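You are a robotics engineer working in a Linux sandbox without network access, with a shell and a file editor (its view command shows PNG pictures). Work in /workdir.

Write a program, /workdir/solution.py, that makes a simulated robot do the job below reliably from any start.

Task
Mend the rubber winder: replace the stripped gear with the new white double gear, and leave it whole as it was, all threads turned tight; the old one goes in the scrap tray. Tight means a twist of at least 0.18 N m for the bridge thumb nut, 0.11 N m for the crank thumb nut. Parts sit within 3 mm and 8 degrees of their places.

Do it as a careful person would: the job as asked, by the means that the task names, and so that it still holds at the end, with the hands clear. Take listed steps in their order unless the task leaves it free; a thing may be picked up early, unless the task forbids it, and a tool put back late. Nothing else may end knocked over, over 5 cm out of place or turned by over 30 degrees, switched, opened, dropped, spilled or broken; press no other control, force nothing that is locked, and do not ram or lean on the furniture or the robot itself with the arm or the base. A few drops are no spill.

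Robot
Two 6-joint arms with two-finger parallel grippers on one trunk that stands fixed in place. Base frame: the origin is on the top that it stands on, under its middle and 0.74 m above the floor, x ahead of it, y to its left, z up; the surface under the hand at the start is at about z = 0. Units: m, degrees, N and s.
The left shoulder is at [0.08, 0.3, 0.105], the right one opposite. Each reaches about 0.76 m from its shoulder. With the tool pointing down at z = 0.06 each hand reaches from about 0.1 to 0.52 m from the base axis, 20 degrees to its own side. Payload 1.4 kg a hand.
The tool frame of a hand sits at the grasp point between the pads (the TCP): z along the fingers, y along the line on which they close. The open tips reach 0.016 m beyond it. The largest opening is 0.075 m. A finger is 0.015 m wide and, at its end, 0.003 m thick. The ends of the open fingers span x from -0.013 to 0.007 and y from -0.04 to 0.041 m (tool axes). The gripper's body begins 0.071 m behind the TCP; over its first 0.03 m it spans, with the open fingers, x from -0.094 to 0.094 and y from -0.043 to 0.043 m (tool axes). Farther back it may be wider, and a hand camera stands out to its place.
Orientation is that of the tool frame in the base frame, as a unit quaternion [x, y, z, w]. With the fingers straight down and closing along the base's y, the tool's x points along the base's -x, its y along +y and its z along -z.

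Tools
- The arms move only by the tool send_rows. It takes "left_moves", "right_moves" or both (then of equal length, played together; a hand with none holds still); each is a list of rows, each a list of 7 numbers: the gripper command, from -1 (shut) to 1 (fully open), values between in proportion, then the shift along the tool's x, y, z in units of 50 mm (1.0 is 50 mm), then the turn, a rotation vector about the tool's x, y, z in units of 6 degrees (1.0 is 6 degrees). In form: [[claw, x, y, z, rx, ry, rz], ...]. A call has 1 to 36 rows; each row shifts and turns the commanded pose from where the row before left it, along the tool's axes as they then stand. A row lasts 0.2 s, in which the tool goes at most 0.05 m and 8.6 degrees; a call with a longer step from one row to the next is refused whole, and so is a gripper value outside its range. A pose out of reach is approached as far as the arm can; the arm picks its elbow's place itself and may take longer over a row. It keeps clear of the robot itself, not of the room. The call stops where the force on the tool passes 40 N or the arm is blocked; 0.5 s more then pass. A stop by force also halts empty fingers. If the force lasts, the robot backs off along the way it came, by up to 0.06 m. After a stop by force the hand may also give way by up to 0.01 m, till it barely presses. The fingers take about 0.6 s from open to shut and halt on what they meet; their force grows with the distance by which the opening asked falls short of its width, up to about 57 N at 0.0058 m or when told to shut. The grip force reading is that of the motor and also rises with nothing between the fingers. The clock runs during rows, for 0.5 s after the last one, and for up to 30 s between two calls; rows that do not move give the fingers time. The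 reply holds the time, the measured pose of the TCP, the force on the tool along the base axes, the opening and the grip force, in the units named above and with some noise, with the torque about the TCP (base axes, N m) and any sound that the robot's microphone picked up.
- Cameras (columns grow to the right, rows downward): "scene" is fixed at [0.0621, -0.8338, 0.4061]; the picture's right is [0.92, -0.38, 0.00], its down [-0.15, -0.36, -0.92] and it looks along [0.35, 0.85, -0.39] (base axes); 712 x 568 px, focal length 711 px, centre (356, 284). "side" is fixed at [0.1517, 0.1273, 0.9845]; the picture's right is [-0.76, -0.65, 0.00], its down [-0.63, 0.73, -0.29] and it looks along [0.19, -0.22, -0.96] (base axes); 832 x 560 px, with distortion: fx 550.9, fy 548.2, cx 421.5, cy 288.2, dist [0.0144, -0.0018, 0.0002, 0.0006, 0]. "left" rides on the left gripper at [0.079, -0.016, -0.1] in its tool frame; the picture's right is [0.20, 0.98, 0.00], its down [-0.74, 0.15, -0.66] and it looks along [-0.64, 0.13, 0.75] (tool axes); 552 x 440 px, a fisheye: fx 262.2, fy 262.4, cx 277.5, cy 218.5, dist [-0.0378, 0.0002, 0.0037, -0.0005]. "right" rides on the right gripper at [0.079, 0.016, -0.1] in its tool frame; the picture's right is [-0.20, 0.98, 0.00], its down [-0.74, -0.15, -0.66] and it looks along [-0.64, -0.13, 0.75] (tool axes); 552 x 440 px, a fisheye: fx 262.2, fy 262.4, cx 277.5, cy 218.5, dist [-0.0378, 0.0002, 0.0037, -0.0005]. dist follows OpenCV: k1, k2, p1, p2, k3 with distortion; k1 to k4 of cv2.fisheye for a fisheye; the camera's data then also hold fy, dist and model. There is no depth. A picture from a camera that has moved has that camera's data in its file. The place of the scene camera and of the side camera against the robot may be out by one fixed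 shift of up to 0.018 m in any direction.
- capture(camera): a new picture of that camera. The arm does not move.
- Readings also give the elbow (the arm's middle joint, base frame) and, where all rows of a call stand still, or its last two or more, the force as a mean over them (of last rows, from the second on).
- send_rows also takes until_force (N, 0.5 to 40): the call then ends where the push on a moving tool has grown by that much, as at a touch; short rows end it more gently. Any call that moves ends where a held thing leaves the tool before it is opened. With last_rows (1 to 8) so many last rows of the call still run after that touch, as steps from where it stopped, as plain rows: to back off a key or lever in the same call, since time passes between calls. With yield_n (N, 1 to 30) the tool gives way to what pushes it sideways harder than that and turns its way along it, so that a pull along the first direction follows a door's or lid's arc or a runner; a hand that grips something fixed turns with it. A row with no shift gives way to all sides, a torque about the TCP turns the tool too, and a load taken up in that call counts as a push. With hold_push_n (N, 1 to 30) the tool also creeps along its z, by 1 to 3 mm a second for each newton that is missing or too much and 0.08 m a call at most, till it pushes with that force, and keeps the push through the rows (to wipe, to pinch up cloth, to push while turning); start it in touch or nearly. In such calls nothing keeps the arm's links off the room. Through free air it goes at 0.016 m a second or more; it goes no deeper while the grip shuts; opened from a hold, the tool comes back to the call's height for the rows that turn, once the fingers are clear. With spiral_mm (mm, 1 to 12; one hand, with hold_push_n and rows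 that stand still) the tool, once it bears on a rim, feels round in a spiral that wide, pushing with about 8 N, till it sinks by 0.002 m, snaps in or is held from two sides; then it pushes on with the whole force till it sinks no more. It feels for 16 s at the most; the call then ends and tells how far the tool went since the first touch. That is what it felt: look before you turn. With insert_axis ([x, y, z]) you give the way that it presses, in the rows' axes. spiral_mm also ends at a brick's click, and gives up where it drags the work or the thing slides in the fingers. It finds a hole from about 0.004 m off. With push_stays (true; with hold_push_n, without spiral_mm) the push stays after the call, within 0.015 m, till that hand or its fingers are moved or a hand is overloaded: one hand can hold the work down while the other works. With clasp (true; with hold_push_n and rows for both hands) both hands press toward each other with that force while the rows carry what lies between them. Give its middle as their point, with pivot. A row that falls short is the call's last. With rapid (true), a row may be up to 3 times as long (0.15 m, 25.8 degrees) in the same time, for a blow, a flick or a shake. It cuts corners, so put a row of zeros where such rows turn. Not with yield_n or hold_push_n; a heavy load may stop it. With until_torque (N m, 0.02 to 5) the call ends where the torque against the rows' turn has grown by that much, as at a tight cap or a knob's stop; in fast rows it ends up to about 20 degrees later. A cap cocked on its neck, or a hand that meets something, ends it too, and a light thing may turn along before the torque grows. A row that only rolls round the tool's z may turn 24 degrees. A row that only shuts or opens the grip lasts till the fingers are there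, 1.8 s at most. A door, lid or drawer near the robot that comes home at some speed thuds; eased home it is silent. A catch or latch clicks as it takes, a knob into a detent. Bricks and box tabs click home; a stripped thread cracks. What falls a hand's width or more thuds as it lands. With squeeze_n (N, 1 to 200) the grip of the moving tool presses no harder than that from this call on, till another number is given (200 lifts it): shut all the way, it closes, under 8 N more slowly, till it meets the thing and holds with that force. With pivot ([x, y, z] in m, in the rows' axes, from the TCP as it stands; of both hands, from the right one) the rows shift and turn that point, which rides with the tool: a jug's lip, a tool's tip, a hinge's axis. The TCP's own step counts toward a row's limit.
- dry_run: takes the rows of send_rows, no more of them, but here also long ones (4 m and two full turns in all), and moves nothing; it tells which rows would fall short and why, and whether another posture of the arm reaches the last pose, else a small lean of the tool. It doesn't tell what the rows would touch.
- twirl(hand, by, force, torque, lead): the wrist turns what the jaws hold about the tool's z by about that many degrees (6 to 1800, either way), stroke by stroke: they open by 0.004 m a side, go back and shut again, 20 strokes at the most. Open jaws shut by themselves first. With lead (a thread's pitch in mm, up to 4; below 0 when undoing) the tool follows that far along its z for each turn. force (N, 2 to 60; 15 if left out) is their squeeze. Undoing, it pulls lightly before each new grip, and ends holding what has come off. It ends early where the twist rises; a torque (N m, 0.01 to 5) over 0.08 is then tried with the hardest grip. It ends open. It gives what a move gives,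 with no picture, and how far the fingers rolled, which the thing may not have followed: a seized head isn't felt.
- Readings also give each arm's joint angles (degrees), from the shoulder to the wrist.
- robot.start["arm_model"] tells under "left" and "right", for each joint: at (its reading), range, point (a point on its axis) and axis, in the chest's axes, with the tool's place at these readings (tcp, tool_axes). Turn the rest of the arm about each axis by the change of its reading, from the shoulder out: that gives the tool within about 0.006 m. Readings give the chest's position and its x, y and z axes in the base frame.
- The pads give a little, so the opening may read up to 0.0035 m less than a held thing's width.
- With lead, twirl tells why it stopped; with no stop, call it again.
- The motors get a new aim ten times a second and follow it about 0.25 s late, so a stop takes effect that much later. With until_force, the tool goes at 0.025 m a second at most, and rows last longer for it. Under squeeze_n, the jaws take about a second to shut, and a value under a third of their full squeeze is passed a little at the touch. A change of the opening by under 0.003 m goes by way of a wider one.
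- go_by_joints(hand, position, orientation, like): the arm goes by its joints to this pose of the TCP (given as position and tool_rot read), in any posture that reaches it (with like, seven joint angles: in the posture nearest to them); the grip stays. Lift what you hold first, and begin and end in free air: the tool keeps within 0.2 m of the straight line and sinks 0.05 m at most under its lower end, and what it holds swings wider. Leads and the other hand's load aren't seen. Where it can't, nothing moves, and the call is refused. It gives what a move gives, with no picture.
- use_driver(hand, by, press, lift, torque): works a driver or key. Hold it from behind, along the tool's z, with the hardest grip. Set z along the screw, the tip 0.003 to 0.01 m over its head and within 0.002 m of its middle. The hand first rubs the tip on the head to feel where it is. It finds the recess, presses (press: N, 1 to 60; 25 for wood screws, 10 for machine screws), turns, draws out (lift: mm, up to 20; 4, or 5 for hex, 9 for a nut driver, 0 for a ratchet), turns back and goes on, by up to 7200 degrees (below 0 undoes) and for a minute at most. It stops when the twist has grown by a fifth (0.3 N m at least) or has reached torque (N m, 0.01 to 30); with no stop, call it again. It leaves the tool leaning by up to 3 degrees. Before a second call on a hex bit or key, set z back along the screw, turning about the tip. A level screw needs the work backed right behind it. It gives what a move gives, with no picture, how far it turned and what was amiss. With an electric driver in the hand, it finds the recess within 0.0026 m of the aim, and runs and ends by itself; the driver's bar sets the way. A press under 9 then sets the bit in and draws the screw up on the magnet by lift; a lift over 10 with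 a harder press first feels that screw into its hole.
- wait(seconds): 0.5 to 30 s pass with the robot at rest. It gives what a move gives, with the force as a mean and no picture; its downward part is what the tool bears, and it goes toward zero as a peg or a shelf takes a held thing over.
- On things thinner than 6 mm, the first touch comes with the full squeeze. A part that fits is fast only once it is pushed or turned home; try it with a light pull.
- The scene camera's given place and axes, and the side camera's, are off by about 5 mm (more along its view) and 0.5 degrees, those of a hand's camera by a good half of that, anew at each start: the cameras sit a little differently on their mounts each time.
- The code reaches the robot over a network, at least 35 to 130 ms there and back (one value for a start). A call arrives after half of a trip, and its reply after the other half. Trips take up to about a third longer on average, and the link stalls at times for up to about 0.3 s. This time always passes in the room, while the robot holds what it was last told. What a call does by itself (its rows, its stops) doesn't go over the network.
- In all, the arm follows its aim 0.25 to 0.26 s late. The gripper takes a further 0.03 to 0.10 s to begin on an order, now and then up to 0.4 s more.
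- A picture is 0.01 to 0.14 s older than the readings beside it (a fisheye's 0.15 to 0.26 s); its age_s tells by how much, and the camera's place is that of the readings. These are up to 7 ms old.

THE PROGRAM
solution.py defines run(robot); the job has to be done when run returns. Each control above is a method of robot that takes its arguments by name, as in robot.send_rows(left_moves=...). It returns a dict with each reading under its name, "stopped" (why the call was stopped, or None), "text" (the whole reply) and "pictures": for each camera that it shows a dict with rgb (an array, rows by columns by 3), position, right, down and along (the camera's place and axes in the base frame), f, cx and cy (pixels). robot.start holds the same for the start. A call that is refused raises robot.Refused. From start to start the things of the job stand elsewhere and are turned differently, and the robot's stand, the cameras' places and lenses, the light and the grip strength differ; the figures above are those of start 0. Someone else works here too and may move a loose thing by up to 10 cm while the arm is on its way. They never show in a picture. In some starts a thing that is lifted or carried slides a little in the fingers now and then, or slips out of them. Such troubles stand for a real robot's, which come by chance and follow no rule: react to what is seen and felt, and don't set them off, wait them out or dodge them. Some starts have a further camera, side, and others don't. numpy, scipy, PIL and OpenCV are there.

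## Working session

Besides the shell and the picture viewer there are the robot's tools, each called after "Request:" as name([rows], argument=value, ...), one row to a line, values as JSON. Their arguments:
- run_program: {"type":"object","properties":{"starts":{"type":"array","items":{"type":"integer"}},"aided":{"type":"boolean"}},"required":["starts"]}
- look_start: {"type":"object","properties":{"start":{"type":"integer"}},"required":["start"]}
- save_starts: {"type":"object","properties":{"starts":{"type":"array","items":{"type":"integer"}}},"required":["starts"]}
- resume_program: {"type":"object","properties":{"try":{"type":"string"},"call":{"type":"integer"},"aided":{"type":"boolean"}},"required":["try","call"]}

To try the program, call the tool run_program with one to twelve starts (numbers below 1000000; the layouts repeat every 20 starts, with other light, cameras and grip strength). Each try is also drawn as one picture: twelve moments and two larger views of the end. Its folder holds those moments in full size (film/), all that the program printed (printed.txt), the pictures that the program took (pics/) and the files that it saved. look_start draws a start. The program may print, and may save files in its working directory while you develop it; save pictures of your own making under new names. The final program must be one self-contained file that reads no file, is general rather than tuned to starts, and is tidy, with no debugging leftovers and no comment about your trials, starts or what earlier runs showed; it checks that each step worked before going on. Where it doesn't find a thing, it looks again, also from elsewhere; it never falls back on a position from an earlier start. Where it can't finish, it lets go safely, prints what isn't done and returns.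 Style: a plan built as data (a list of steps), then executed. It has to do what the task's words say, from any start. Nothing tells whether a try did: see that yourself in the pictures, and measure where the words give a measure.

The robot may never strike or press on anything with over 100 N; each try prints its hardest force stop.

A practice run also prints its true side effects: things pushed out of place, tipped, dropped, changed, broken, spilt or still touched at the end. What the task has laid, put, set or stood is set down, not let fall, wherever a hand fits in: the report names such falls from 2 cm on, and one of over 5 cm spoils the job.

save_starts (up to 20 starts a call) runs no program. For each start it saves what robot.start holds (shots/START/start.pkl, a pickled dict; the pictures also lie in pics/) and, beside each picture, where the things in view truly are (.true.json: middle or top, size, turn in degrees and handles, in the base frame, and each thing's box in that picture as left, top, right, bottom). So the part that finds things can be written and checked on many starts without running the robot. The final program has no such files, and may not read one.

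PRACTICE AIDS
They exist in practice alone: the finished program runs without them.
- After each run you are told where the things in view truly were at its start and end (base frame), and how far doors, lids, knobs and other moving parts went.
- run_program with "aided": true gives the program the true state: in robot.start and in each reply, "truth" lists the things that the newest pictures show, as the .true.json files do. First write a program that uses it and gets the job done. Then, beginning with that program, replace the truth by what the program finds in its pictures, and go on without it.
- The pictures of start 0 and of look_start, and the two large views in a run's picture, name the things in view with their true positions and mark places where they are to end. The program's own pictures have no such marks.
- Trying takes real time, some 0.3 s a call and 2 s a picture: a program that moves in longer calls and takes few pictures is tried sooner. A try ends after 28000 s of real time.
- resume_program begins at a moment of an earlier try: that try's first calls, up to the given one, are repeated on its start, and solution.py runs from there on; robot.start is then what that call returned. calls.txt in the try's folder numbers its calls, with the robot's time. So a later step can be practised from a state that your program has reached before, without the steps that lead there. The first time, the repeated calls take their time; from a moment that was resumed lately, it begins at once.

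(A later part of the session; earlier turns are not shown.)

```bash
cd /workdir; ls; ls src dev | head -120; cat dev/ed.py; wc -l src/*.py
```

```text
dev
pics
runs
shots
solution.py
src
src_017
src_020
src_023
start0
dev:
S3.pkl
S6_0.pkl
S6_3.pkl
S6_6.pkl
__pycache__
data.py
e50.py
ed.py
edge.py
evs.sh
explore.py
harness.py
kin.py
lg.py
m1.py
m2.py
m3.py
mock.py
mont.py
mot.py
orth.py
ov.py
plot.py
rings.py
show.py
slides.py
t1.py
t10.py
t11.py
t12.py
t13.py
t14.py
t15.py
t16.py
t17.py
t18.py
t19.py
t2.py
t20.py
t21.py
t22.py
t23.py
t24.py
t25.py
t26.py
t27.py
t28.py
t3.py
t30.py
t31.py
t32.py
t33.py
t34.py
t35.py
t36.py
t37.py
t38.py
t4.py
t40.py
t41.py
t42.py
t43.py
t44.py
t5.py
t6.py
t7.py
t8.py
t9.py
tg.py
views1.py
vis.py

src:
a_base.py
b_view.py
c_shape.py
d_hand.py
e_part.py
f_bench.py
g_handling.py
h_job.py
def sub(f,a,b):
    s=open('/workdir/src/'+f).read(); assert s.count(a)==1,(f,s.count(a),a); open('/workdir/src/'+f,'w').write(s.replace(a,b))
  147 src/a_base.py
  205 src/b_view.py
  252 src/c_shape.py
  306 src/d_hand.py
   81 src/e_part.py
  214 src/f_bench.py
  198 src/g_handling.py
  309 src/h_job.py
 1712 total
```

```bash
cd /workdir; cat dev/e50.py
```

```text
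from ed import sub
# views
sub('b_view','''        """The mat's colour under the camera."""
        pixels = self.project(MAT_POINTS[np.linalg.norm(MAT_POINTS[:, :2] - self.pose[:2, 3], axis=1) < 260])
        colours = self.colours(pixels[self.inside(pixels)])
        return np.median(colours[np.ptp(colours, axis=1) < 0.25 * colours.max(1)], axis=0)
''','''        """The mat's colour under the camera."""
        pixels = self.project(MAT_POINTS[np.linalg.norm(MAT_POINTS[:, :2] - self.pose[:2, 3], axis=1) < 260])
        colours = self.colours(pixels)[self.inside(pixels)]
        colours = colours[np.ptp(colours, axis=1) < 0.25 * colours.max(1)]
        if len(colours) < 20:
            raise Trouble("the mat is not to be seen")
        return np.median(colours, axis=0)
''')
sub('b_view','distance = np.linalg.norm(plane, axis=1)\n','distance = np.linalg.norm(plane, axis=1) + 1e-6\n')
# shapes
sub('c_shape','''    def edges(self, view, bodies, pose, count=None):''','''    def rests(self):
        """The turns that put the part down on each side on which it can lie."""
        hull, downs = ConvexHull(self.rims - self.middle).equations, []
        feet = hull[:, :3] * -hull[:, 3:]
        steady = hull[(feet @ hull[:, :3].T + hull[:, 3]).max(1) < 1.5]
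        for down in steady[np.argsort(-steady[:, 3]), :3]:
            if np.abs(down[:2]).min() < 0.15 and all(down @ other < 0.95 for other in downs):
                downs.append(down)
        return [Rotation.align_vectors([-UP], [down])[0].as_matrix() for down in downs]

    def edges(self, view, bodies, pose, count=None):''')
sub('c_shape','''        def tried(pose):
            merits = np.zeros(len(offsets))''','''        def best(found, count):
            return sorted(found, key=lambda each: -each[0])[:count]

        def tried(pose):
            merits = np.zeros(len(offsets))''')
sub('c_shape','''        turns = [at(0, 0, 0, yaw)[:3, :3] @ flip for yaw in range(0, 360, 10) for flip in (np.eye(3), np.diag([-1, 1, -1]))]
        turns += list(Rotation.from_quat(random.normal(size=(300, 4))).as_matrix())
        found = [tried(frame(rotation, guess - rotation @ self.middle)) for rotation in turns]
        for spread in (12, 7, 4):
            found = sorted(found, key=lambda each: -each[0])[:10]
            found += [tried(shifted(pose, pose @ at(*self.middle), np.r_[0, 0, 0, random.normal(0, spread, 3)]))
                      for _, pose in found * 10]
        return [pose for _, pose in sorted(found, key=lambda each: -each[0])[:8]]
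''','''        rests = [at(0, 0, 0, yaw)[:3, :3] @ rest for rest in self.rests() for yaw in range(0, 360, 10)]
        lying, found = ([tried(frame(rotation, guess - rotation @ self.middle)) for rotation in turns]
                        for turns in (rests, Rotation.from_quat(random.normal(size=(300, 4))).as_matrix()))
        found += lying
        for spread in (12, 7, 4):
            found = best(found, 10)
            found += [tried(shifted(pose, pose @ at(*self.middle), np.r_[0, 0, 0, random.normal(0, spread, 3)]))
                      for _, pose in found * 10]
        return [pose for _, pose in best(lying, 4) + best(found, 7)]
''')
# hand
sub('d_hand','''                part.pose, part.lost = self.held, True
''','''                part.pose, part.lost = raised(self.held, MAT_Z - part.shape.lowest(self.held)), True
''')
sub('d_hand','''    def reaches(self, tool):
        """Whether the hand can take a pose with its wrist not at its limit."""
        try:
            return self.joints_for(tool, self.resting_joints(tool))[PITCH] < self.chain.high[PITCH] - np.radians(4)
        except Trouble:
            return False
''','''    def strain(self, tool):
        """How far a pose takes the wrist into the last degrees before its limit; 0 if it is reached with ease."""
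        try:
            return max(0.0, self.joints_for(tool, self.resting_joints(tool))[PITCH] - self.chain.high[PITCH] + np.radians(4))
        except Trouble:
            return np.inf
''')
sub('d_hand','''        """Rows count from the pose last told, which is not known after a halt; so the arm is told one."""''',
'''        """Rows count from the pose last told, which drifts and is not known after a halt; so the arm is told one."""''')
sub('g_handling','and hand.reaches(lifted) and','and not hand.strain(lifted) and')
sub('g_handling','12) > 0 and hand.reaches(tool)):','12) > 0 and not hand.strain(tool)):')
sub('g_handling','''        """The pose of a round part, turned so that the holding hand touches nothing."""
        obstacles, bearing = self.obstacles(), hand.bearing(pose[:3, 3])[0]
        return max((self.turned_for(hand, pose, bearing + turned) for turned in TURNS), key=lambda pose: headroom(
            obstacles, hand.gripper(pose @ inverse(hand.grasp), hand.width + PLAY), 8) > 0)
''','''        """The pose of a round part, turned so that the holding hand touches nothing and reaches it well."""
        def trouble(pose):
            tool = pose @ inverse(hand.grasp)
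            return headroom(obstacles, hand.gripper(tool, hand.width + PLAY), 6) < 0, hand.strain(raised(tool, 12))

        obstacles, bearing = self.obstacles(), hand.bearing(pose[:3, 3])[0]
        return min((self.turned_for(hand, pose, bearing + turned) for turned in TURNS), key=trouble)
''')
sub('g_handling','''        found = self.match(view, part, at(*part.pose[:2, 3], pose[2, 3], yaw_of(part.pose))) if tilt_of(pose) < 20 else None
''','''        upright = at(*part.pose[:2, 3], part.shape.lowest(pose), yaw_of(part.pose))
        found = self.match(view, part, upright) if tilt_of(pose) < 20 else None
''')
sub('g_handling','''    def thread(self, hand, seat, first, snug):
        """Brings the held part over a pin that ends at the height `first` and fits closely from `snug`
        on, and slides it down to the pose `seat`."""
        part = hand.load
        entry, height = raised(seat, snug - seat[2, 3]), first - snug + 9
''','''    def thread(self, hand, seat, first, gates):
        """Brings the held part over a pin that ends at the height `first`, works it into the close fits
        that begin at the heights `gates`, and slides it down to the pose `seat`."""
        def level(height):
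            return raised(seat, height - seat[2, 3])

        part, entry, height = hand.load, level(gates[0]), first - gates[0] + 9
''')
sub('g_handling','''            if hand.held[2, 3] > snug - 2.5:''','''            if hand.held[2, 3] > gates[0] - 2.5:''')
sub('g_handling','''        if self.work_down(hand, raised(entry, -7), snug - 3, (0.8, 1.5, 2.2, 3.2, 4.5, 6.0)):
            hand.go(raised(seat, -2) @ inverse(hand.grasp), step=4)
            self.work_down(hand, raised(seat, -3), seat[2, 3] + 2, (0.5, 0.5, 1.0))
        view = self.check_grasp(hand)
        if part.pose[2, 3] > snug - 3:
''','''        free = all(self.work_down(hand, level(gate - 7), gate - 3, (0.8, 1.5, 2.2, 3.2, 4.5, 6.0)) for gate in gates)
        for stage in np.linspace(gates[-1] - 7, seat[2, 3], int((gates[-1] - seat[2, 3]) / 16) + 2)[1:]:
            if free:
                hand.go(level(stage - 2) @ inverse(hand.grasp), step=4)
                free = self.work_down(hand, level(stage - 3), stage + 2, (0.5, 0.5, 1.0))
        view = self.check_grasp(hand)
        if part.pose[2, 3] > min(gates[-1] - 3, seat[2, 3] + 12):
''')
# parts
sub('e_part','''underside meets the first pin at the height `first` and a close fit at `snug`; where it sticks, it
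    is rocked by `rock` degrees."""''','''underside meets the first pin at the height `first` and close fits at `gates`; where it sticks, it
    is rocked by `rock` degrees. A nut is turned on till the hand reads `twist` (N m), its own friction included."""''')
sub('e_part','first=0, snug=0, rock=0','first=0, gates=(), rock=0')
sub('e_part','self.first, self.snug, self.rock, self.twist = first, snug or first, rock, twist','self.first, self.gates, self.rock, self.twist = first, gates or [first], rock, twist')
sub('e_part','snug=111','gates=[111]'); sub('e_part','snug=105','gates=[111, 105]')
sub('e_part','[(14, 22.5, 4), (4, 63, 5)]','[(14, 22.5, 4), (4, 63, 5), (17, 22.5, 4)]')
sub('e_part','[(5, 13.5, 2.5)]','[(6, 13.5, 2)]')
# bench
sub('f_bench','CELLS = combinations(np.arange(-220, 200, 2), np.arange(-480, 460, 2), [MAT_Z]).reshape(210, 470, 3)',
 'CELLS = combinations(np.arange(-200, 200, 2), np.arange(-450, 450, 2), [MAT_Z]).reshape(200, 450, 3)')
sub('f_bench','''def find_winder(view):''','''def on_mat(place):
    return place[0] > -140 and abs(place[1]) < 430


def find_winder(view):''')
sub('f_bench','''        found = list(peaks(edges / (bare + 0.3)))
''','''        found = [(merit if on_mat(place) else 0.3 * merit, place) for merit, place in peaks(edges / (bare + 0.3))]
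''')
sub('f_bench','''        ground = MAT_Z if guess[0] > -125 and abs(guess[1]) < 415 else 0.0
''','''        ground = MAT_Z if on_mat(guess * 1.12) else 0.0
''')
sub('f_bench','''        aloft = shape.lowest(pose) > ground + 3
        pose = self.judged(sights, part, pose, pose @ at(*shape.middle), anyhow,
                           enough=0.6 if aloft and shape.radius < 16 else 0.42)
''','''        doubtful = not on_mat(guess) or shape.radius < 16 and shape.lowest(pose) > ground + 3
        centre = apply(pose, [0, 0, shape.middle[2]])
        if part.first and tilt_of(pose) < 30 and np.hypot(*(centre - part.home[:3, 3])[:2]) < 3 and centre[2] < part.first:
            pose, anyhow, doubtful = at(*part.home[:2, 3], centre[2] - shape.middle[2], yaw_of(pose)), [0.3, 0.3, 2, 1, 1, 3], False
        pose = self.judged(sights, part, pose, pose @ at(*shape.middle), anyhow, enough=0.6 if doubtful else 0.42)
''')
sub('f_bench','pin = [(0.4, apply','pin = [(1.0, apply')
# job
sub('h_job','self.thread(hand, rest, 21, 21)','self.thread(hand, rest, 21, [21])')
sub('h_job','''        seat = self.turned_for(hand, part.home, part.heading or hand.bearing(part.home[:3, 3])[0], part.period)
        seat = raised(seat, self.THREAD if part.twist else 0)
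''','''        if part.twist:
            seat = self.turned_clear(hand, raised(part.home, self.THREAD))
        else:
            seat = self.turned_for(hand, part.home, part.heading, part.period)
''')
sub('h_job','part.first, part.snug)','part.first, part.gates)')
sub('h_job','''        for count in range(max(1, int(np.ceil(turns / abs(rise))))):
            place = self.swing_back(hand, nut, start)
            hand.send(hand.jaw_rows(nut.width - squeezes[count > 0]) + hand.swing_rows(place + rise * UP, start, end), rapid=True)
            nut.pose = raised(nut.pose, np.clip(rise, -self.height_of(nut), self.THREAD - self.height_of(nut)))
''','''        for count in range(int(np.ceil(turns / abs(rise) - 0.01))):
            place = self.swing_back(hand, nut, start)
            nut.pose = raised(nut.pose, np.clip(rise, -self.height_of(nut), self.THREAD - self.height_of(nut)))
            hand.send(hand.jaw_rows(nut.width - squeezes[count > 0]) + hand.swing_rows(place + rise * UP, start, end), rapid=True)
''')
sub('h_job','''        """Runs a nut down with a light grip, then turns it on in small steps till the twist is reached."""''',
'''        """Runs a nut down with a light grip, then turns it on in small steps till the twist is reached.
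        That is done with the hand square to the arm, where the arm's friction hardly shows in the twist."""''')
sub('h_job','''        for _ in range(3):
            place, yaw, twist = self.swing_back(hand, nut, high), high, 0.0
''','''        high = np.clip(hand.bearing(nut.middle)[0] + 20, low + 45, high)
        low = max(low, high - 50)
        for _ in range(6):
            place, yaw, twist = self.swing_back(hand, nut, high), high, 0.0
''')
sub('h_job','''                if hand.fixes and hand.load is None:
                    self.take_stock(self.right if step is not Job.scrap else hand)
''','''                if hand.fixes and hand.load is None:
                    hand.aim_anew()
                    self.take_stock(hand)
''')
sub('h_job','except (Trouble, hand.robot.Refused) as trouble:','except (Trouble, hand.robot.Refused, ValueError, cv2.error) as trouble:')
```

```bash
cd /workdir/dev; cat > ed.py <<'EOF'
def sub(f,a,b):
    if not f.endswith('.py'): f+='.py'
    s=open('/workdir/src/'+f).read(); assert s.count(a)==1,(f,s.count(a),a); open('/workdir/src/'+f,'w').write(s.replace(a,b))
EOF
diff -r ../src ../src_023 | head -20; python e50.py; cd ..; cat src/a_base.py src/b_view.py
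```

```text
diff -r ../src/c_shape.py ../src_023/c_shape.py
240c240
< TRAY = Shape(BRASS, Prism(box(50, 65, 0, 8), 1.5, 24.5, box(47, 62, 0, 5)))
---
> TRAY = Shape(BRASS, Prism(box(49.5, 64.5, 0, 6), 1.5, 23.8, box(45.5, 60.5, 0, 3)))
from contextlib import suppress
from functools import cached_property
from itertools import product

import cv2
import numpy as np
from scipy import ndimage
from scipy.spatial import ConvexHull
from scipy.spatial.transform import Rotation

# Lengths are in millimetres. Places are given in the winder's frame: its origin lies on the table
# under the middle of the winder, z points up and y runs along the winder toward the scrap tray.
MAT_Z = 9.0
GRID_STEP = 20.0
GRID_ORIGIN = np.array([9.8, -0.3])
MAT_POINTS = np.array([[x, y, MAT_Z] for x in range(-130, 211, 10) for y in range(-420, 421, 10)])
UP = np.array([0.0, 0.0, 1.0])
SWING, SHOULDER, ELBOW, PITCH, YAW, ROLL = range(6)


class Trouble(Exception):
    """A step did not work, and trying again did not help."""


# ---------------------------------------------------------------- poses

def turn(vector):
    return Rotation.from_rotvec(vector).as_matrix()


def turn_vector(matrix):
    return Rotation.from_matrix(matrix).as_rotvec()


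def frame(rotation, place):
    pose = np.eye(4)
    pose[:3, :3], pose[:3, 3] = rotation, place
    return pose


def inverse(pose):
    return frame(pose[:3, :3].T, -pose[:3, :3].T @ pose[:3, 3])


def apply(pose, points):
    return np.asarray(points, float) @ pose[:3, :3].T + pose[:3, 3]


def at(x, y, z, yaw=0.0):
    """An upright pose."""
    return frame(turn(UP * np.radians(yaw)), [x, y, z])


def raised(pose, height):
    return at(0, 0, height) @ pose


def shifted(pose, about, amounts):
    """The pose after three shifts along and three turns (degrees) about the axes of `about`."""
    amounts = np.asarray(amounts, float)
    steps = np.zeros(amounts.shape[:-1] + (4, 4)) + np.eye(4)
    steps[..., :3, :3], steps[..., :3, 3] = turn(np.radians(amounts[..., 3:])), amounts[..., :3]
    return about @ steps @ inverse(about) @ pose


def tool_at(x, y, z, yaw=0.0, lean=0.0):
    """A tool pose: the fingers point down and lean away from the camera by `lean`."""
    return at(x, y, z, yaw) @ frame(turn([0, np.radians(180 - lean), 0]), [0, 0, 0])


def yaw_of(pose):
    return np.degrees(np.arctan2(-pose[0, 1], pose[1, 1]))


def tilt_of(pose):
    """The angle between a pose's z and straight up."""
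    return np.degrees(np.arccos(np.clip(pose[2, 2], -1, 1)))


def wrap(angle, period=360.0):
    return (angle + period / 2) % period - period / 2


def gap(a, b):
    """The shift and the rotation vector that lead from pose a to pose b."""
    return np.r_[b[:3, 3] - a[:3, 3], turn_vector(b[:3, :3] @ a[:3, :3].T)]


def moved(pose, step):
    return frame(turn(step[3:]) @ pose[:3, :3], pose[:3, 3] + step[:3])


def between(a, b, share):
    """A pose on the way from a to b that never turns through a yaw of 180 degrees."""
    yaws = yaw_of(a), yaw_of(b)
    first, last = (at(0, 0, 0, -yaw)[:3, :3] @ pose[:3, :3] for yaw, pose in zip(yaws, (a, b)))
    tilt = frame(turn(share * turn_vector(last @ first.T)) @ first, [0, 0, 0])
    return at(*a[:3, 3] + share * (b - a)[:3, 3], yaws[0] + share * (yaws[1] - yaws[0])) @ tilt


class Chain:
    """The kinematics of one arm, in the robot's base frame."""
    JOINTS = [0, 1, 3, 4, 5, 6]

    def __init__(self, start, side):
        model = start["arm_model"][side]
        chest = np.array(start["chest position"]) * 1e3
        self.home = np.radians(model["at"])[self.JOINTS]
        self.low, self.high = np.radians(model["range"])[self.JOINTS].T
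        self.points = np.array(model["point"])[self.JOINTS] * 1e3 + chest
        axes = np.array(model["axis"])[self.JOINTS]
        self.axes = axes / np.linalg.norm(axes, axis=1, keepdims=True)
        self.cross = np.array([np.cross(np.eye(3), axis) for axis in self.axes])
        self.tool = frame(Rotation.from_matrix(np.array(model["tool_axes"]).T).as_matrix(),
                          np.array(model["tcp"]) * 1e3 + chest)

    def forward(self, joints):
        """The tool's pose, and how it changes with each joint."""
        rotation, place, axes, points = np.eye(3), np.zeros(3), [], []
        for axis, cross, point, angle in zip(self.axes, self.cross, self.points, joints - self.home):
            axes.append(rotation @ axis)
            points.append(rotation @ point + place)
            rotation = rotation @ (np.eye(3) + np.sin(angle) * cross + (1 - np.cos(angle)) * cross @ cross)
            place = points[-1] - rotation @ point
        pose = frame(rotation, place) @ self.tool
        return pose, np.vstack([np.cross(axes, pose[:3, 3] - points).T, np.transpose(axes)])

    def solve(self, goal, joints, pitch_limit=np.inf):
        """The joint angles for a tool pose, nearest to the given ones. Where the wrist would bend
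        beyond `pitch_limit`, the tool leans instead; other limits are not heeded."""
        scale = np.array([1, 1, 1, 200, 200, 200.0])
        for _ in range(80):
            pose, slope = self.forward(joints)
            miss, slope = gap(pose, goal) * scale, slope * scale[:, None]
            step = np.linalg.solve(slope.T @ slope + np.eye(6), slope.T @ miss)
            room = pitch_limit - joints[PITCH]
            if step[PITCH] > room:
                miss = miss - slope[:, PITCH] * room
                slope[:3, PITCH] = 0
                step = np.linalg.solve(slope.T @ slope + np.eye(6), slope.T @ miss)
                step[PITCH] = room
            if np.abs(step).max() < 2e-5:
                return joints
            joints = joints + step * min(1.0, 0.3 / np.abs(step).max())
        raise Trouble("a place is out of reach")


# ---------------------------------------------------------------- pictures

class View:
    """One picture of a hand camera. `pose` is the camera's pose in the winder's frame."""

    def __init__(self, picture):
        self.rgb = picture["rgb"].astype(np.float32)
        self.focal = np.array([picture["f"], picture.get("fy", picture["f"])])
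        self.centre = np.array([picture["cx"], picture["cy"]]) - 0.5
        self.bend = np.r_[np.array(picture["dist"])[::-1], 1.0]
        axes = np.array([picture["right"], picture["down"], picture["along"]]).T
        self.reported = frame(Rotation.from_matrix(axes).as_matrix(), np.array(picture["position"]) * 1e3)
        self.pose = self.reported
        tone = np.sqrt(self.rgb / 255 + 0.02)
        self.slopes = [ndimage.gaussian_filter(tone, (0.9, 0.9, 0), order=order) for order in ((0, 1, 0), (1, 0, 0))]

    def project(self, points, pose=None):
        pose = self.pose if pose is None else pose
        local = (np.asarray(points, float) - pose[:3, 3]) @ pose[:3, :3]
        radius = np.hypot(local[..., 0], local[..., 1]) + 1e-9
        angle = np.arctan2(radius, local[..., 2])
        bent = angle * np.polyval(self.bend, angle ** 2)
        return local[..., :2] * (bent / radius)[..., None] * self.focal + self.centre

    def rays(self, pixels):
        """Directions in the camera's axes."""
        plane = (pixels - self.centre) / self.focal
        bent = np.linalg.norm(plane, axis=-1, keepdims=True) + 1e-9
        angle = bent
        for _ in range(6):
            angle = bent / np.polyval(self.bend, angle ** 2)
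        return np.concatenate([plane * np.sin(angle) / bent, np.cos(angle)], -1)

    def inside(self, pixels):
        rows, columns = self.rgb.shape[:2]
        in_frame = (pixels > 3).all(-1) & (pixels < [columns - 4, rows - 4]).all(-1)
        return in_frame & (np.linalg.norm(pixels - self.centre, axis=-1) < 0.49 * columns)

    def shows(self, points, bodies):
        return self.inside(self.project(points)) & in_sight(points, self.pose[:3, 3], bodies, 0.6)

    @staticmethod
    def sample(image, pixels):
        flat = pixels.reshape(-1, pixels.shape[-2], 2).astype(np.float32)
        return cv2.remap(image, flat, None, cv2.INTER_LINEAR).reshape(pixels.shape[:-1] + image.shape[2:])

    def colours(self, pixels):
        return self.sample(self.rgb, pixels)

    @cached_property
    def grey(self):
        """The mat's colour under the camera."""
        pixels = self.project(MAT_POINTS[np.linalg.norm(MAT_POINTS[:, :2] - self.pose[:2, 3], axis=1) < 260])
        colours = self.colours(pixels)[self.inside(pixels)]
        colours = colours[np.ptp(colours, axis=1) < 0.25 * colours.max(1)]
        if len(colours) < 20:
            raise Trouble("the mat is not to be seen")
        return np.median(colours, axis=0)

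    def normals(self, points, tangents, pose=None):
        """The pixels of edge points, and the directions across the edges there."""
        pixels = self.project(points, pose)
        along = self.project(points + 0.1 * tangents, pose) - pixels
        along /= np.linalg.norm(along, axis=-1, keepdims=True) + 1e-12
        return pixels, np.stack([along[..., 1], -along[..., 0]], -1)

    def edge_strength(self, pixels, normals, sign=0):
        """How much the picture changes across the normals; with a sign, only to lighter or to darker."""
        dx, dy = (self.sample(slope, pixels) for slope in self.slopes)
        nx, ny = normals[..., :1].astype(np.float32), normals[..., 1:].astype(np.float32)
        across, along = dx * nx + dy * ny, np.linalg.norm(dx * ny - dy * nx, axis=-1)
        across = sign * across.sum(-1) / np.sqrt(3) if sign else np.linalg.norm(across, axis=-1)
        return np.maximum(across - 0.7 * along, 0)

    def nearest_edges(self, pixels, normals, reach, sign=0):
        """For each pixel, the way along its normal to the likeliest edge, and a weight from 0 to 1."""
        steps = np.arange(-reach - 0.5, reach + 0.51, 0.5)
        line = self.edge_strength(pixels[:, None] + steps[:, None] * normals[:, None], normals[:, None], sign)
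        before, here, after = line[:, :-2], line[:, 1:-1], line[:, 2:]
        ways = steps[1:-1] + 0.25 * (before - after) / np.minimum(before - 2 * here + after, -1e-9)
        weights = np.where((here >= before) & (here > after), here / (here + 0.02), 0)
        pick = np.arange(len(pixels)), (weights * np.exp(-0.5 * (steps[1:-1] / reach) ** 2)).argmax(1)
        return np.where(weights[pick] > 0, ways[pick], 0), weights[pick]

    def windows(self, colour, cell, half):
        """Coarse maps of the edges of eight directions and of a colour, as a window round each cell."""
        dx, dy = self.slopes
        across = np.array([np.linalg.norm(dx * np.cos(angle) + dy * np.sin(angle), axis=-1) for angle in np.arange(8) * np.pi / 8])
        strength = np.maximum(across - 0.7 * np.roll(across, 4, 0), 0)
        maps = np.vstack([ndimage.maximum_filter(strength / (strength + 0.02), (1, 2 * cell - 1, 2 * cell - 1)),
                          colour(self.rgb / self.grey)[None]]).astype(np.float32)
        maps = np.pad(maps[:, ::cell, ::cell], ((0, 0), (half, half + 1), (half, half + 1)))
        return np.lib.stride_tricks.sliding_window_view(maps, (2 * half + 1,) * 2, (1, 2))

    def mat_lines(self):
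        """Pixels on thin light lines over grey ground, with the lines' directions and weights."""
        tone = np.log(self.rgb.mean(2) + 10)
        dx, dy, dxx, dxy, dyy = (ndimage.gaussian_filter(tone, 1.0, order=order)
                                 for order in ((0, 1), (1, 0), (0, 2), (1, 1), (2, 0)))
        spread = np.hypot((dxx - dyy) / 2, dxy)
        across, along = (dxx + dyy) / 2 - spread, (dxx + dyy) / 2 + spread
        angle = 0.5 * np.arctan2(2 * dxy, dxx - dyy) + np.pi / 2
        normal = np.stack([np.cos(angle), np.sin(angle)], -1)
        offset = normal * (-(dx * normal[..., 0] + dy * normal[..., 1]) / np.minimum(across, -1e-6))[..., None]
        soft, soft_tone = cv2.GaussianBlur(self.rgb, (0, 0), 1.5), ndimage.gaussian_filter(tone, 1.5)
        grey = ndimage.maximum_filter(np.ptp(soft, axis=2) / (soft.max(2) + 5), 5) < 0.3
        even = ndimage.maximum_filter(soft_tone, 7) - ndimage.minimum_filter(soft_tone, 7) < 0.22
        line = (np.abs(offset) < 0.55).all(-1) & (across < -0.005) & (np.abs(along) < -0.5 * across)
        found = ndimage.binary_erosion(np.ones_like(line), iterations=3) & line & grey & even & (soft.max(2) > 35)
        pixels = np.argwhere(found)[:, ::-1] + offset[found]
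        return pixels, normal[found][:, ::-1] * [-1, 1], np.minimum(-across[found] / 0.03, 1)

    def fit_to_mat(self, guess, anchor):
        """The camera's pose from the mat's grid, or None. The grid repeats, so the square is chosen
        in which `anchor`, a point in the camera's axes, comes nearest to where `guess` has it."""
        pixels, tangents, weights = self.mat_lines()
        rotation, place = guess[:3, :3], guess[:3, 3].copy()
        rays = self.rays(pixels)
        planes = np.cross(rays, self.rays(pixels + tangents))
        planes /= np.linalg.norm(planes, axis=1, keepdims=True)
        weights = weights * (rays @ rotation[2] < -0.35)
        if np.count_nonzero(weights) < 200:
            return None
        for slack in np.radians([8, 8, 5, 4, 3, 3, 2, 2, 2]):
            turned = planes @ rotation.T
            runs = (np.abs(turned[:, 1]) < np.abs(turned[:, 0])).astype(int)
            miss = turned[np.arange(len(runs)), runs]
            slope = np.cross(turned, np.eye(3)[runs])
            rotation = turn(-solve_weighted(slope, miss, weights / (1 + (miss / slack) ** 2) ** 2)) @ rotation
        keep = (weights > 0) & (np.abs(miss) < np.radians(12)) & (rays @ rotation[2] < -0.35)
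        rays, weights, runs = rays[keep], weights[keep], runs[keep]
        fits = [self.settle_on_grid(rays, weights, runs, start, place) for start in (rotation, guess[:3, :3])]
        pose, share, count = max(fits, key=lambda fit: fit[1])
        if share < 0.55 or count < 40:
            return None
        off = apply(pose, anchor) - apply(guess, anchor)
        pose[:2, 3] -= np.round(off[:2] / GRID_STEP) * GRID_STEP
        return pose

    def settle_on_grid(self, rays, weights, runs, rotation, place):
        """Puts rays onto the grid's lines, which run along the axes `runs`. Gives the camera's pose,
        the share of the rays that fit, and their number in the poorer of the two directions."""
        each, cuts = np.arange(len(rays)), 1 - runs
        sight = rays @ rotation.T
        heights = np.maximum(place[2] - MAT_Z + np.arange(-30, 30.1, 0.5), 40)
        waves = np.exp(2j * np.pi / GRID_STEP * np.outer(heights, sight[each, cuts] / -sight[:, 2]))
        sums = waves @ (np.eye(2)[cuts] * (weights * sight[:, 2] ** 4)[:, None])
        best = np.abs(sums).sum(1).argmax()
        place = np.r_[GRID_ORIGIN - np.angle(sums[best]) / (2 * np.pi) * GRID_STEP, heights[best] + MAT_Z]
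        run_axis, cut_axis = np.eye(3)[runs], np.eye(3)[cuts]
        for slack in (4, 3, 2, 1.5, 1, 0.8, 0.6, 0.5, 0.5, 0.5):
            sight = rays @ rotation.T
            hits = place + sight * ((MAT_Z - place[2]) / sight[:, 2:])
            on_line = hits - cut_axis * wrap(hits[each, cuts] - GRID_ORIGIN[cuts], GRID_STEP)[:, None]
            plane = np.cross(run_axis, on_line - place)
            distance = np.linalg.norm(plane, axis=1) + 1e-6
            scale = self.focal[0] / distance
            miss = (plane * sight).sum(1) * scale
            slope = np.hstack([np.cross(run_axis, sight), np.cross(sight, plane)]) * scale[:, None]
            near = weights * (distance < 320)
            trust = near * np.minimum(1, (200 / distance) ** 2) / (1 + (miss / slack) ** 2) ** 2
            step = -solve_weighted(slope, miss, trust)
            place, rotation = place + step[:3], turn(step[3:]) @ rotation
        fitting = near * (np.abs(miss) < 0.7)
        count = min(np.count_nonzero(fitting[runs == axis]) for axis in (0, 1))
        return frame(rotation, place), fitting.sum() / (near.sum() + 1e-9), count


def solve_weighted(slope, miss, weights):
    weighted = slope.T * weights
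    return np.linalg.solve(weighted @ slope + 1e-6 * np.eye(slope.shape[1]), weighted @ miss)


def trace(corners, step=0.7):
    """Points along a chain of straight lines, as rows of a point and the line's direction."""
    rows = []
    for a, b in zip(corners[:-1], corners[1:]):
        length = np.linalg.norm(b - a)
        count = max(1, round(length / step))
        rows += [np.r_[a + (b - a) * (k + 0.5) / count, (b - a) / length] for k in range(count)]
    return np.array(rows)


# The outline of a finger as its camera sees it, in tool axes, with y counted from the finger's pad.
FINGER_OUTLINE = np.array([[6.0, 14.2, -27.9], [5.9, 7.6, -11.9], [6.0, 2.6, 15.3], [5.7, 0, 15.0],
                           [-5.1, 0, 14.4], [-19.1, 0.2, -0.4], [-31.6, 1.0, -15.5]])
TIP = 15.3


def fit_mount(view, mount, opening):
    """Corrects where the camera sits on the tool, from the open fingers' outlines against the mat."""
    finger = FINGER_OUTLINE + [0, opening / 2, 0]
    points, tangents = np.hsplit(np.vstack([trace(finger), trace(finger[::-1] * [1, -1, 1])]), 2)
    steps = np.arange(-7, 7.1, 0.7)
    shifts = np.stack(np.meshgrid(steps, steps, steps[2:-2:2]), -1).reshape(-1, 3) @ mount[:3, :3].T
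    normals = view.normals(points, tangents, mount)[1]
    strength = view.edge_strength(view.project(points[::2] - shifts[:, None], mount), normals[::2], -1)
    mount = at(*shifts[(strength / (strength + 0.02)).mean(1).argmax()]) @ mount
    for reach in (2.5, 2, 1.5, 1.5, 1.5):
        pixels, normals = view.normals(points, tangents, mount)
        miss, weights = view.nearest_edges(pixels, normals, reach, -1)
        slope = np.stack([((view.project(points - 0.1 * axis, mount) - pixels) * normals).sum(1) / 0.1
                          for axis in np.eye(3)], 1)
        weights = weights / (1 + (miss / (0.4 * reach)) ** 2)
        mount = at(*solve_weighted(slope, miss, weights)) @ mount
    return mount, weights.mean()
```

```bash
cd /workdir; cat src/c_shape.py
```

```text
# ---------------------------------------------------------------- shapes

def circle(radius, x=0.0, y=0.0):
    angles = np.linspace(0, 2 * np.pi, 16 if radius < 6 else 32, endpoint=False)
    return np.c_[np.cos(angles), np.sin(angles)] * radius + [x, y]


def box(half_x, half_y, y=0.0, corner=0.0):
    angles = np.radians(np.add.outer([0, 90, 180, 270], [0, 30, 60, 90] if corner else [45])).ravel()
    sides = np.repeat([[1, 1], [-1, 1], [-1, -1], [1, -1]], len(angles) // 4, axis=0)
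    return sides * [half_x - corner, half_y - corner] + np.c_[np.cos(angles), np.sin(angles)] * corner + [0, y]


def teeth(count, first=0.0):
    """The outline of a gear of module 2, with a tooth at the angle `first`."""
    tooth = np.array([[-2.4, -1.65], [-0.3, -1.35], [1.6, -0.55], [1.6, 0.55], [-0.3, 1.35], [-2.4, 1.65]])
    angles = np.radians(first + 360 * np.arange(count) / count)
    corners = np.outer(np.exp(1j * angles), (tooth + [count, 0]) @ [1, 1j]).ravel()
    return np.c_[corners.real, corners.imag]


def lightening_holes():
    return [circle(4.75, 17.4 * np.cos(angle), 17.4 * np.sin(angle)) for angle in np.radians(np.arange(30, 360, 60))]


class Prism:
    """An upright piece of a part: an outline between two heights, with holes through it."""

    def __init__(self, outline, low, high, *holes):
        hull = ConvexHull(outline)
        self.corners, self.low, self.high = outline[hull.vertices], low, high
        sides = np.insert(hull.equations, 2, 0, axis=1)
        sides[:, 3] += 1.5 * (len(self.corners) < len(outline))
        self.faces = np.vstack([sides, [0, 0, 1, -high], [0, 0, -1, low]])
        self.ends = [np.vstack([self.ring(line, z) for line in (outline, *holes)]) for z in (low, high)]
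        self.rims = [self.ring(self.corners, z) for z in (low, high)]
        self.uprights = np.array([trace(np.array([[*corner, low], [*corner, high]]), 1.0) for corner in self.corners])

    @staticmethod
    def ring(line, height):
        return trace(np.insert(np.vstack([line, line[:1]]), 2, height, axis=1), 1.0)

    def edges(self, eye):
        """The edges that face an eye, as rows of a point and a direction."""
        def facing(points, ways):
            return ways[:, 1] * (eye[0] - points[:, 0]) > ways[:, 0] * (eye[1] - points[:, 1])

        sides = facing(self.corners, np.roll(self.corners, -1, 0) - self.corners)
        ends = [end if shows else rim[facing(rim[:, :3], rim[:, 3:])]
                for end, rim, shows in zip(self.ends, self.rims, (eye[2] < self.low, eye[2] > self.high))]
        return np.vstack([*ends, *self.uprights[sides != np.roll(sides, 1)]])


def span(points, ways, faces, margin):
    """Where lines enter and leave a convex body that is given by its faces and grown by `margin`."""
    rate = ways @ faces[:, :3].T
    crossing = (margin - points @ faces[:, :3].T - faces[:, 3]) / np.where(np.abs(rate) < 1e-9, 1e-9, rate)
    return np.where(rate <= -1e-9, crossing, -np.inf).max(-1), np.where(rate > -1e-9, crossing, np.inf).min(-1)


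def in_sight(points, eye, bodies, margin):
    """Which of the points none of the bodies hides from the eye."""
    free, middle = np.ones(len(points), bool), points.sum(0, keepdims=True) / max(1, len(points))
    size = np.linalg.norm(points - middle, axis=1).max(initial=0)

    def hidden(places, faces, grown):
        enters, leaves = span(places, eye - places, faces, grown)
        return np.maximum(enters, 0) < np.minimum(leaves, 1)

    for body in bodies:
        if hidden(middle, body, size + margin)[0]:
            free &= ~hidden(points, body, margin)
    return free


def headroom(points, bodies, margin):
    """How far the bodies may sink before they come within `margin` of one of the points."""
    spans = [span(points, UP, faces, margin) for faces in bodies]
    return min(enters[enters < leaves].min(initial=np.inf) for enters, leaves in spans)


def placed(faces, pose):
    normals = faces[:, :3] @ pose[:3, :3].T
    return np.c_[normals, faces[:, 3] - normals @ pose[:3, 3]]


FINGER_CORNERS = np.array([[6, 0, TIP], [6, 2.6, TIP], [-5.1, 0, TIP], [-5.1, 2.6, TIP], [6, 7.6, -12], [6, 28, -60],
                           [6, 0, -60], [-70, 0, -60], [-70, 28, -60]])
FINGER = np.unique(ConvexHull(FINGER_CORNERS).equations.round(6), axis=0)
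PALM = [Prism(box(70, 70) - [25, 0], -110, -68), Prism(box(25, 62) - [70, 0], -72, -55),
        Prism(box(30, 16) + [64, 16], -130, -88), Prism(box(42, 42), -260, -110)]
PALM_RIMS = np.vstack([piece.rims[1][:, :3] for piece in PALM])


def fingers(tool, opening):
    return [placed(FINGER * [1, side, 1, 1], tool @ at(0, side * opening / 2, 0)) for side in (1, -1)]


def underside(tool, opening):
    """The height of the gripper's lowest corner, with some room to spare under the palm."""
    corners = FINGER_CORNERS + [0, opening / 2, 0]
    return min(apply(tool, np.vstack([corners, corners * [1, -1, 1]]))[:, 2].min(), apply(tool, PALM_RIMS)[:, 2].min() - 8)


def around(reach, step):
    return np.arange(-round(reach / step), round(reach / step) + 1) * step


def combinations(*ranges):
    return np.stack(np.meshgrid(*ranges, indexing="ij"), -1).reshape(-1, len(ranges))


class Shape:
    """What a part looks like; its first piece is the main one. The origin is the middle of the underside.
    A sight is a picture together with the bodies that may hide the part in it."""

    def __init__(self, colour, *pieces):
        self.colour, self.pieces = colour, pieces
        self.rims = np.vstack([rim[::4, :3] for piece in pieces for rim in piece.rims])
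        self.middle = (self.rims.min(0) + self.rims.max(0)) / 2
        self.radius = np.linalg.norm(self.rims - self.middle, axis=1).max()
        rim = (pieces[0].rims[0][::3, :3] + pieces[0].rims[1][::3, :3]) / 2
        self.flesh = (rim - rim.mean(0)) * 0.78 + rim.mean(0)

    def bodies(self, pose):
        return [placed(piece.faces, pose) for piece in self.pieces]

    def lowest(self, pose):
        """The height of the lowest point; the edges that show lie a little inside the rounded rims."""
        return (apply(pose, self.rims)[:, 2] - self.rims[:, 2].min()).min()

    def rests(self):
        """The turns that put the part down on each side on which it can lie."""
        hull, downs = ConvexHull(self.rims - self.middle).equations, []
        feet = hull[:, :3] * -hull[:, 3:]
        steady = hull[(feet @ hull[:, :3].T + hull[:, 3]).max(1) < 1.5]
        for down in steady[np.argsort(-steady[:, 3]), :3]:
            if np.abs(down[:2]).min() < 0.15 and all(down @ other < 0.95 for other in downs):
                downs.append(down)
        return [Rotation.align_vectors([-UP], [down])[0].as_matrix() for down in downs]

    def edges(self, view, bodies, pose, count=None):
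        """The edges that show in a picture, as points and directions in the part's axes; at most `count`."""
        eye = apply(inverse(pose), view.pose[:3, 3])
        edges = [piece.edges(eye) for piece in self.pieces]
        stride = int(np.ceil(sum(map(len, edges)) / count)) if count else 1
        edges = np.vstack([rows[::stride] for rows in edges])
        edges = edges[in_sight(edges[:, :3], eye, [piece.faces for piece in self.pieces], -0.2)]
        edges = edges[view.shows(apply(pose, edges[:, :3]), bodies)]
        return edges[:, :3], edges[:, 3:]

    def coloured(self, view, bodies, pose):
        """The share of the main piece that shows the part's colour, or None if too little of it is in sight."""
        points = apply(pose, self.flesh)
        seen = view.shows(points, bodies)
        return float(self.colour(view.colours(view.project(points[seen])) / view.grey).mean()) if seen.mean() > 0.25 else None

    def fit(self, sights, pose, about, spreads, reaches=(0,) * 6):
        """Fits a pose to the edges in the sights, by shifts along and turns about the axes of `about`.
        `spreads` are the amounts to be expected, and up to `reaches` all amounts are tried first.
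        Also gives, for each sight, the share of the edges that show."""
        tries = combinations(*map(around, reaches, [0.8] * 3 + [45 / self.radius] * 3))
        poses, merits = shifted(pose, about, tries), np.zeros(len(tries))
        turns = np.swapaxes(poses[:, :3, :3], 1, 2)
        for view, bodies in sights:
            points, ways = self.edges(view, bodies, pose, 260)
            if len(points) > 15:
                strength = view.edge_strength(*view.normals(points @ turns + poses[:, None, :3, 3], ways @ turns))
                merits += (strength / (strength + 0.015)).mean(1)
        amounts, free = tries[merits.argmax()] * merits.any(), np.flatnonzero(spreads)
        for step, reach in enumerate((2.5, 2, 1.5, 1.5, 1.2, 1.2)):
            now, *beside = shifted(pose, about, amounts + np.vstack([np.zeros(6), 0.02 * np.eye(6)[free]]))
            if step % 3 == 0:
                edges = [self.edges(view, bodies, now) for view, bodies in sights]
            slopes, misses, trusts = [np.eye(len(free))], [-amounts[free]], [np.array(spreads, float)[free] ** -2]
            shares = np.zeros(len(sights))
            for index, ((view, _), (points, ways)) in enumerate(zip(sights, edges)):
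                if len(points) >= 20:
                    pixels, normals = view.normals(apply(now, points), ways @ now[:3, :3].T)
                    miss, weights = view.nearest_edges(pixels, normals, reach)
                    slopes.append(np.stack([((view.project(apply(other, points)) - pixels) * normals).sum(1)
                                            for other in beside], 1) / 0.02)
                    misses.append(miss)
                    trusts.append(weights / (1 + (miss / (0.4 * reach)) ** 2) * 80 / len(points))
                    shares[index] = (np.minimum(1, 4 * weights) * (np.abs(miss) < 0.7)).mean()
            amounts[free] += solve_weighted(np.vstack(slopes), np.concatenate(misses), np.concatenate(trusts))
        return shifted(pose, about, amounts), shares

    def tumble(self, sights, guess, ground):
        """Poses above the ground, turned any way and with their middle near `guess`, that roughly fit the sights."""
        cell, half = int(np.clip(round(self.radius / 16), 1, 3)), 20
        offsets = combinations(*[around(10 + 4 * cell, 1.0 + 0.5 * cell)] * 3)
        maps = [view.windows(self.colour, cell, half) for view, _ in sights]
        shifts = [np.clip(np.round((view.project(guess + offsets) - view.project(guess)) / cell).astype(int) + half,
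                          0, 2 * half).T for view, _ in sights]

        def best(found, count):
            return sorted(found, key=lambda each: -each[0])[:count]

        def tried(pose):
            merits = np.zeros(len(offsets))
            for (view, bodies), windows, (across, down) in zip(sights, maps, shifts):
                points, ways = self.edges(view, bodies[:2], pose, 200)
                if len(points) > 15:
                    pixels, normals = view.normals(apply(pose, points), ways @ pose[:3, :3].T)
                    kinds = np.round(np.arctan2(normals[:, 1], normals[:, 0]) * 8 / np.pi).astype(int) % 8
                    flesh = np.clip(view.project(apply(pose, self.flesh)), 0, np.array(view.rgb.shape[1::-1]) - 1)
                    (x, y), (u, v) = (np.round(each / cell).astype(int).T for each in (pixels, flesh))
                    merits += (windows[kinds, y, x].mean(0) + 0.3 * windows[8, v, u].mean(0))[down, across]
            merits *= offsets[:, 2] > ground - 1.5 - self.lowest(pose)
            return merits.max(), at(*offsets[merits.argmax()]) @ pose

        random = np.random.default_rng(0)
        rests = [at(0, 0, 0, yaw)[:3, :3] @ rest for rest in self.rests() for yaw in range(0, 360, 10)]
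        lying, found = ([tried(frame(rotation, guess - rotation @ self.middle)) for rotation in turns]
                        for turns in (rests, Rotation.from_quat(random.normal(size=(300, 4))).as_matrix()))
        found += lying
        for spread in (12, 7, 4):
            found = best(found, 10)
            found += [tried(shifted(pose, pose @ at(*self.middle), np.r_[0, 0, 0, random.normal(0, spread, 3)]))
                      for _, pose in found * 10]
        return [pose for _, pose in best(lying, 4) + best(found, 7)]


# Colours are judged as multiples of the mat's grey.

def hue(red_low, red_high, blue_low, blue_high, light_low=0.0, light_high=99.0):
    def test(rgb):
        red, green, blue = np.moveaxis(rgb, -1, 0) + 0.02
        return ((red > red_low * green) & (red < red_high * green) & (blue > blue_low * green)
                & (blue < blue_high * green) & (green > light_low) & (green < light_high))
    return test


WHITE, BLACK = hue(0.8, 1.25, 0.75, 1.25, 1.2), hue(0.6, 1.6, 0.6, 1.5, 0, 0.72)
STEEL, RED = hue(0.7, 2.5, 0.6, 1.4), hue(1.3, 9, 0.7, 1.5)
BRASS, TAN = hue(1.05, 1.9, 0, 0.7, 0.25), hue(1.08, 1.6, 0.35, 0.82, 0.4)


def double_gear(colour):
    return Shape(colour, Prism(teeth(30, 6), 0.5, 7.95, circle(3), *lightening_holes()), Prism(teeth(10), 7.5, 19.9, circle(3)))


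def thumb_nut(colour, radius):
    return Shape(colour, Prism(circle(radius), 5.2, 13.9, circle(3.1)), Prism(circle(6.5), 0, 5.7, circle(3.1)))


SPACER = Shape(STEEL, Prism(circle(6.55), 0.7, 9.3), Prism(circle(2.9), 0, 10))
DRIVE_GEAR = Shape(BLACK, Prism(teeth(30, 6), 11.7, 17.95, *lightening_holes()), Prism(circle(6), 0, 12.2, circle(3.1)),
                   Prism(circle(8.7), 18.3, 29.1), Prism(circle(6.4), 29.1, 35.8), Prism(box(5, 5), 35.8, 57.9, circle(3.1)))
BRIDGE = Shape(RED, Prism(box(18, 90, 0, 8), 0, 4.95, circle(7.3, 0, -29), *(circle(3.1, 0, y) for y in (77, 51, 11, -77))))
CRANK = Shape(STEEL, Prism(np.vstack([circle(10.1)[16:], [10.1, 0], circle(7, 0, 50.5)[:17]]), 18.5, 25, box(5.05, 5.05)),
              Prism(circle(10.1), 0, 24.9), Prism(circle(7.5, 0, 50.5), 31.3, 48.3), Prism(circle(5.5, 0, 50.5), 48.3, 51))
TRAY = Shape(BRASS, Prism(box(50, 65, 0, 8), 1.5, 24.5, box(47, 62, 0, 5)))

# The winder's frame: deck, plate, blocks, posts, axles and pinion. And the mat with its pegs and blocks.
FRAME = Shape(RED, Prism(box(30.1, 90.1, 0, 5), 48.5, 52.6), Prism(box(50.1, 95.1), 10.1, 17.7),
              Prism(box(30, 8, 79), 17.7, 48), Prism(box(30, 8, -79), 17.7, 48),
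              *(Prism(circle(radius, 0, y), 53, top) for y, radius, top in (
                  (76, 5.7, 83.5), (76, 3, 105), (-78, 5.7, 83.5), (-78, 3, 105), (50, 11, 61), (50, 7, 83),
                  (50, 3, 91), (10, 3, 91), (-30, 3, 132))))
PEGS = Shape(TAN, *(Prism(circle(3, x, y), 9, 21) for x, y in ((-30, 170), (-30, -190), (100, 180), (100, 260), (100, 320))),
             *(Prism(box(half, 4, y) + [x, 0], 9, top) for x, y, half, top in (
                 (-30, 218.5, 10, 27), (160, 60, 14, 20), (160, -60, 14, 20))))
MAT = Shape(STEEL, Prism(box(180, 430) + [40, 0], 0, MAT_Z))
```

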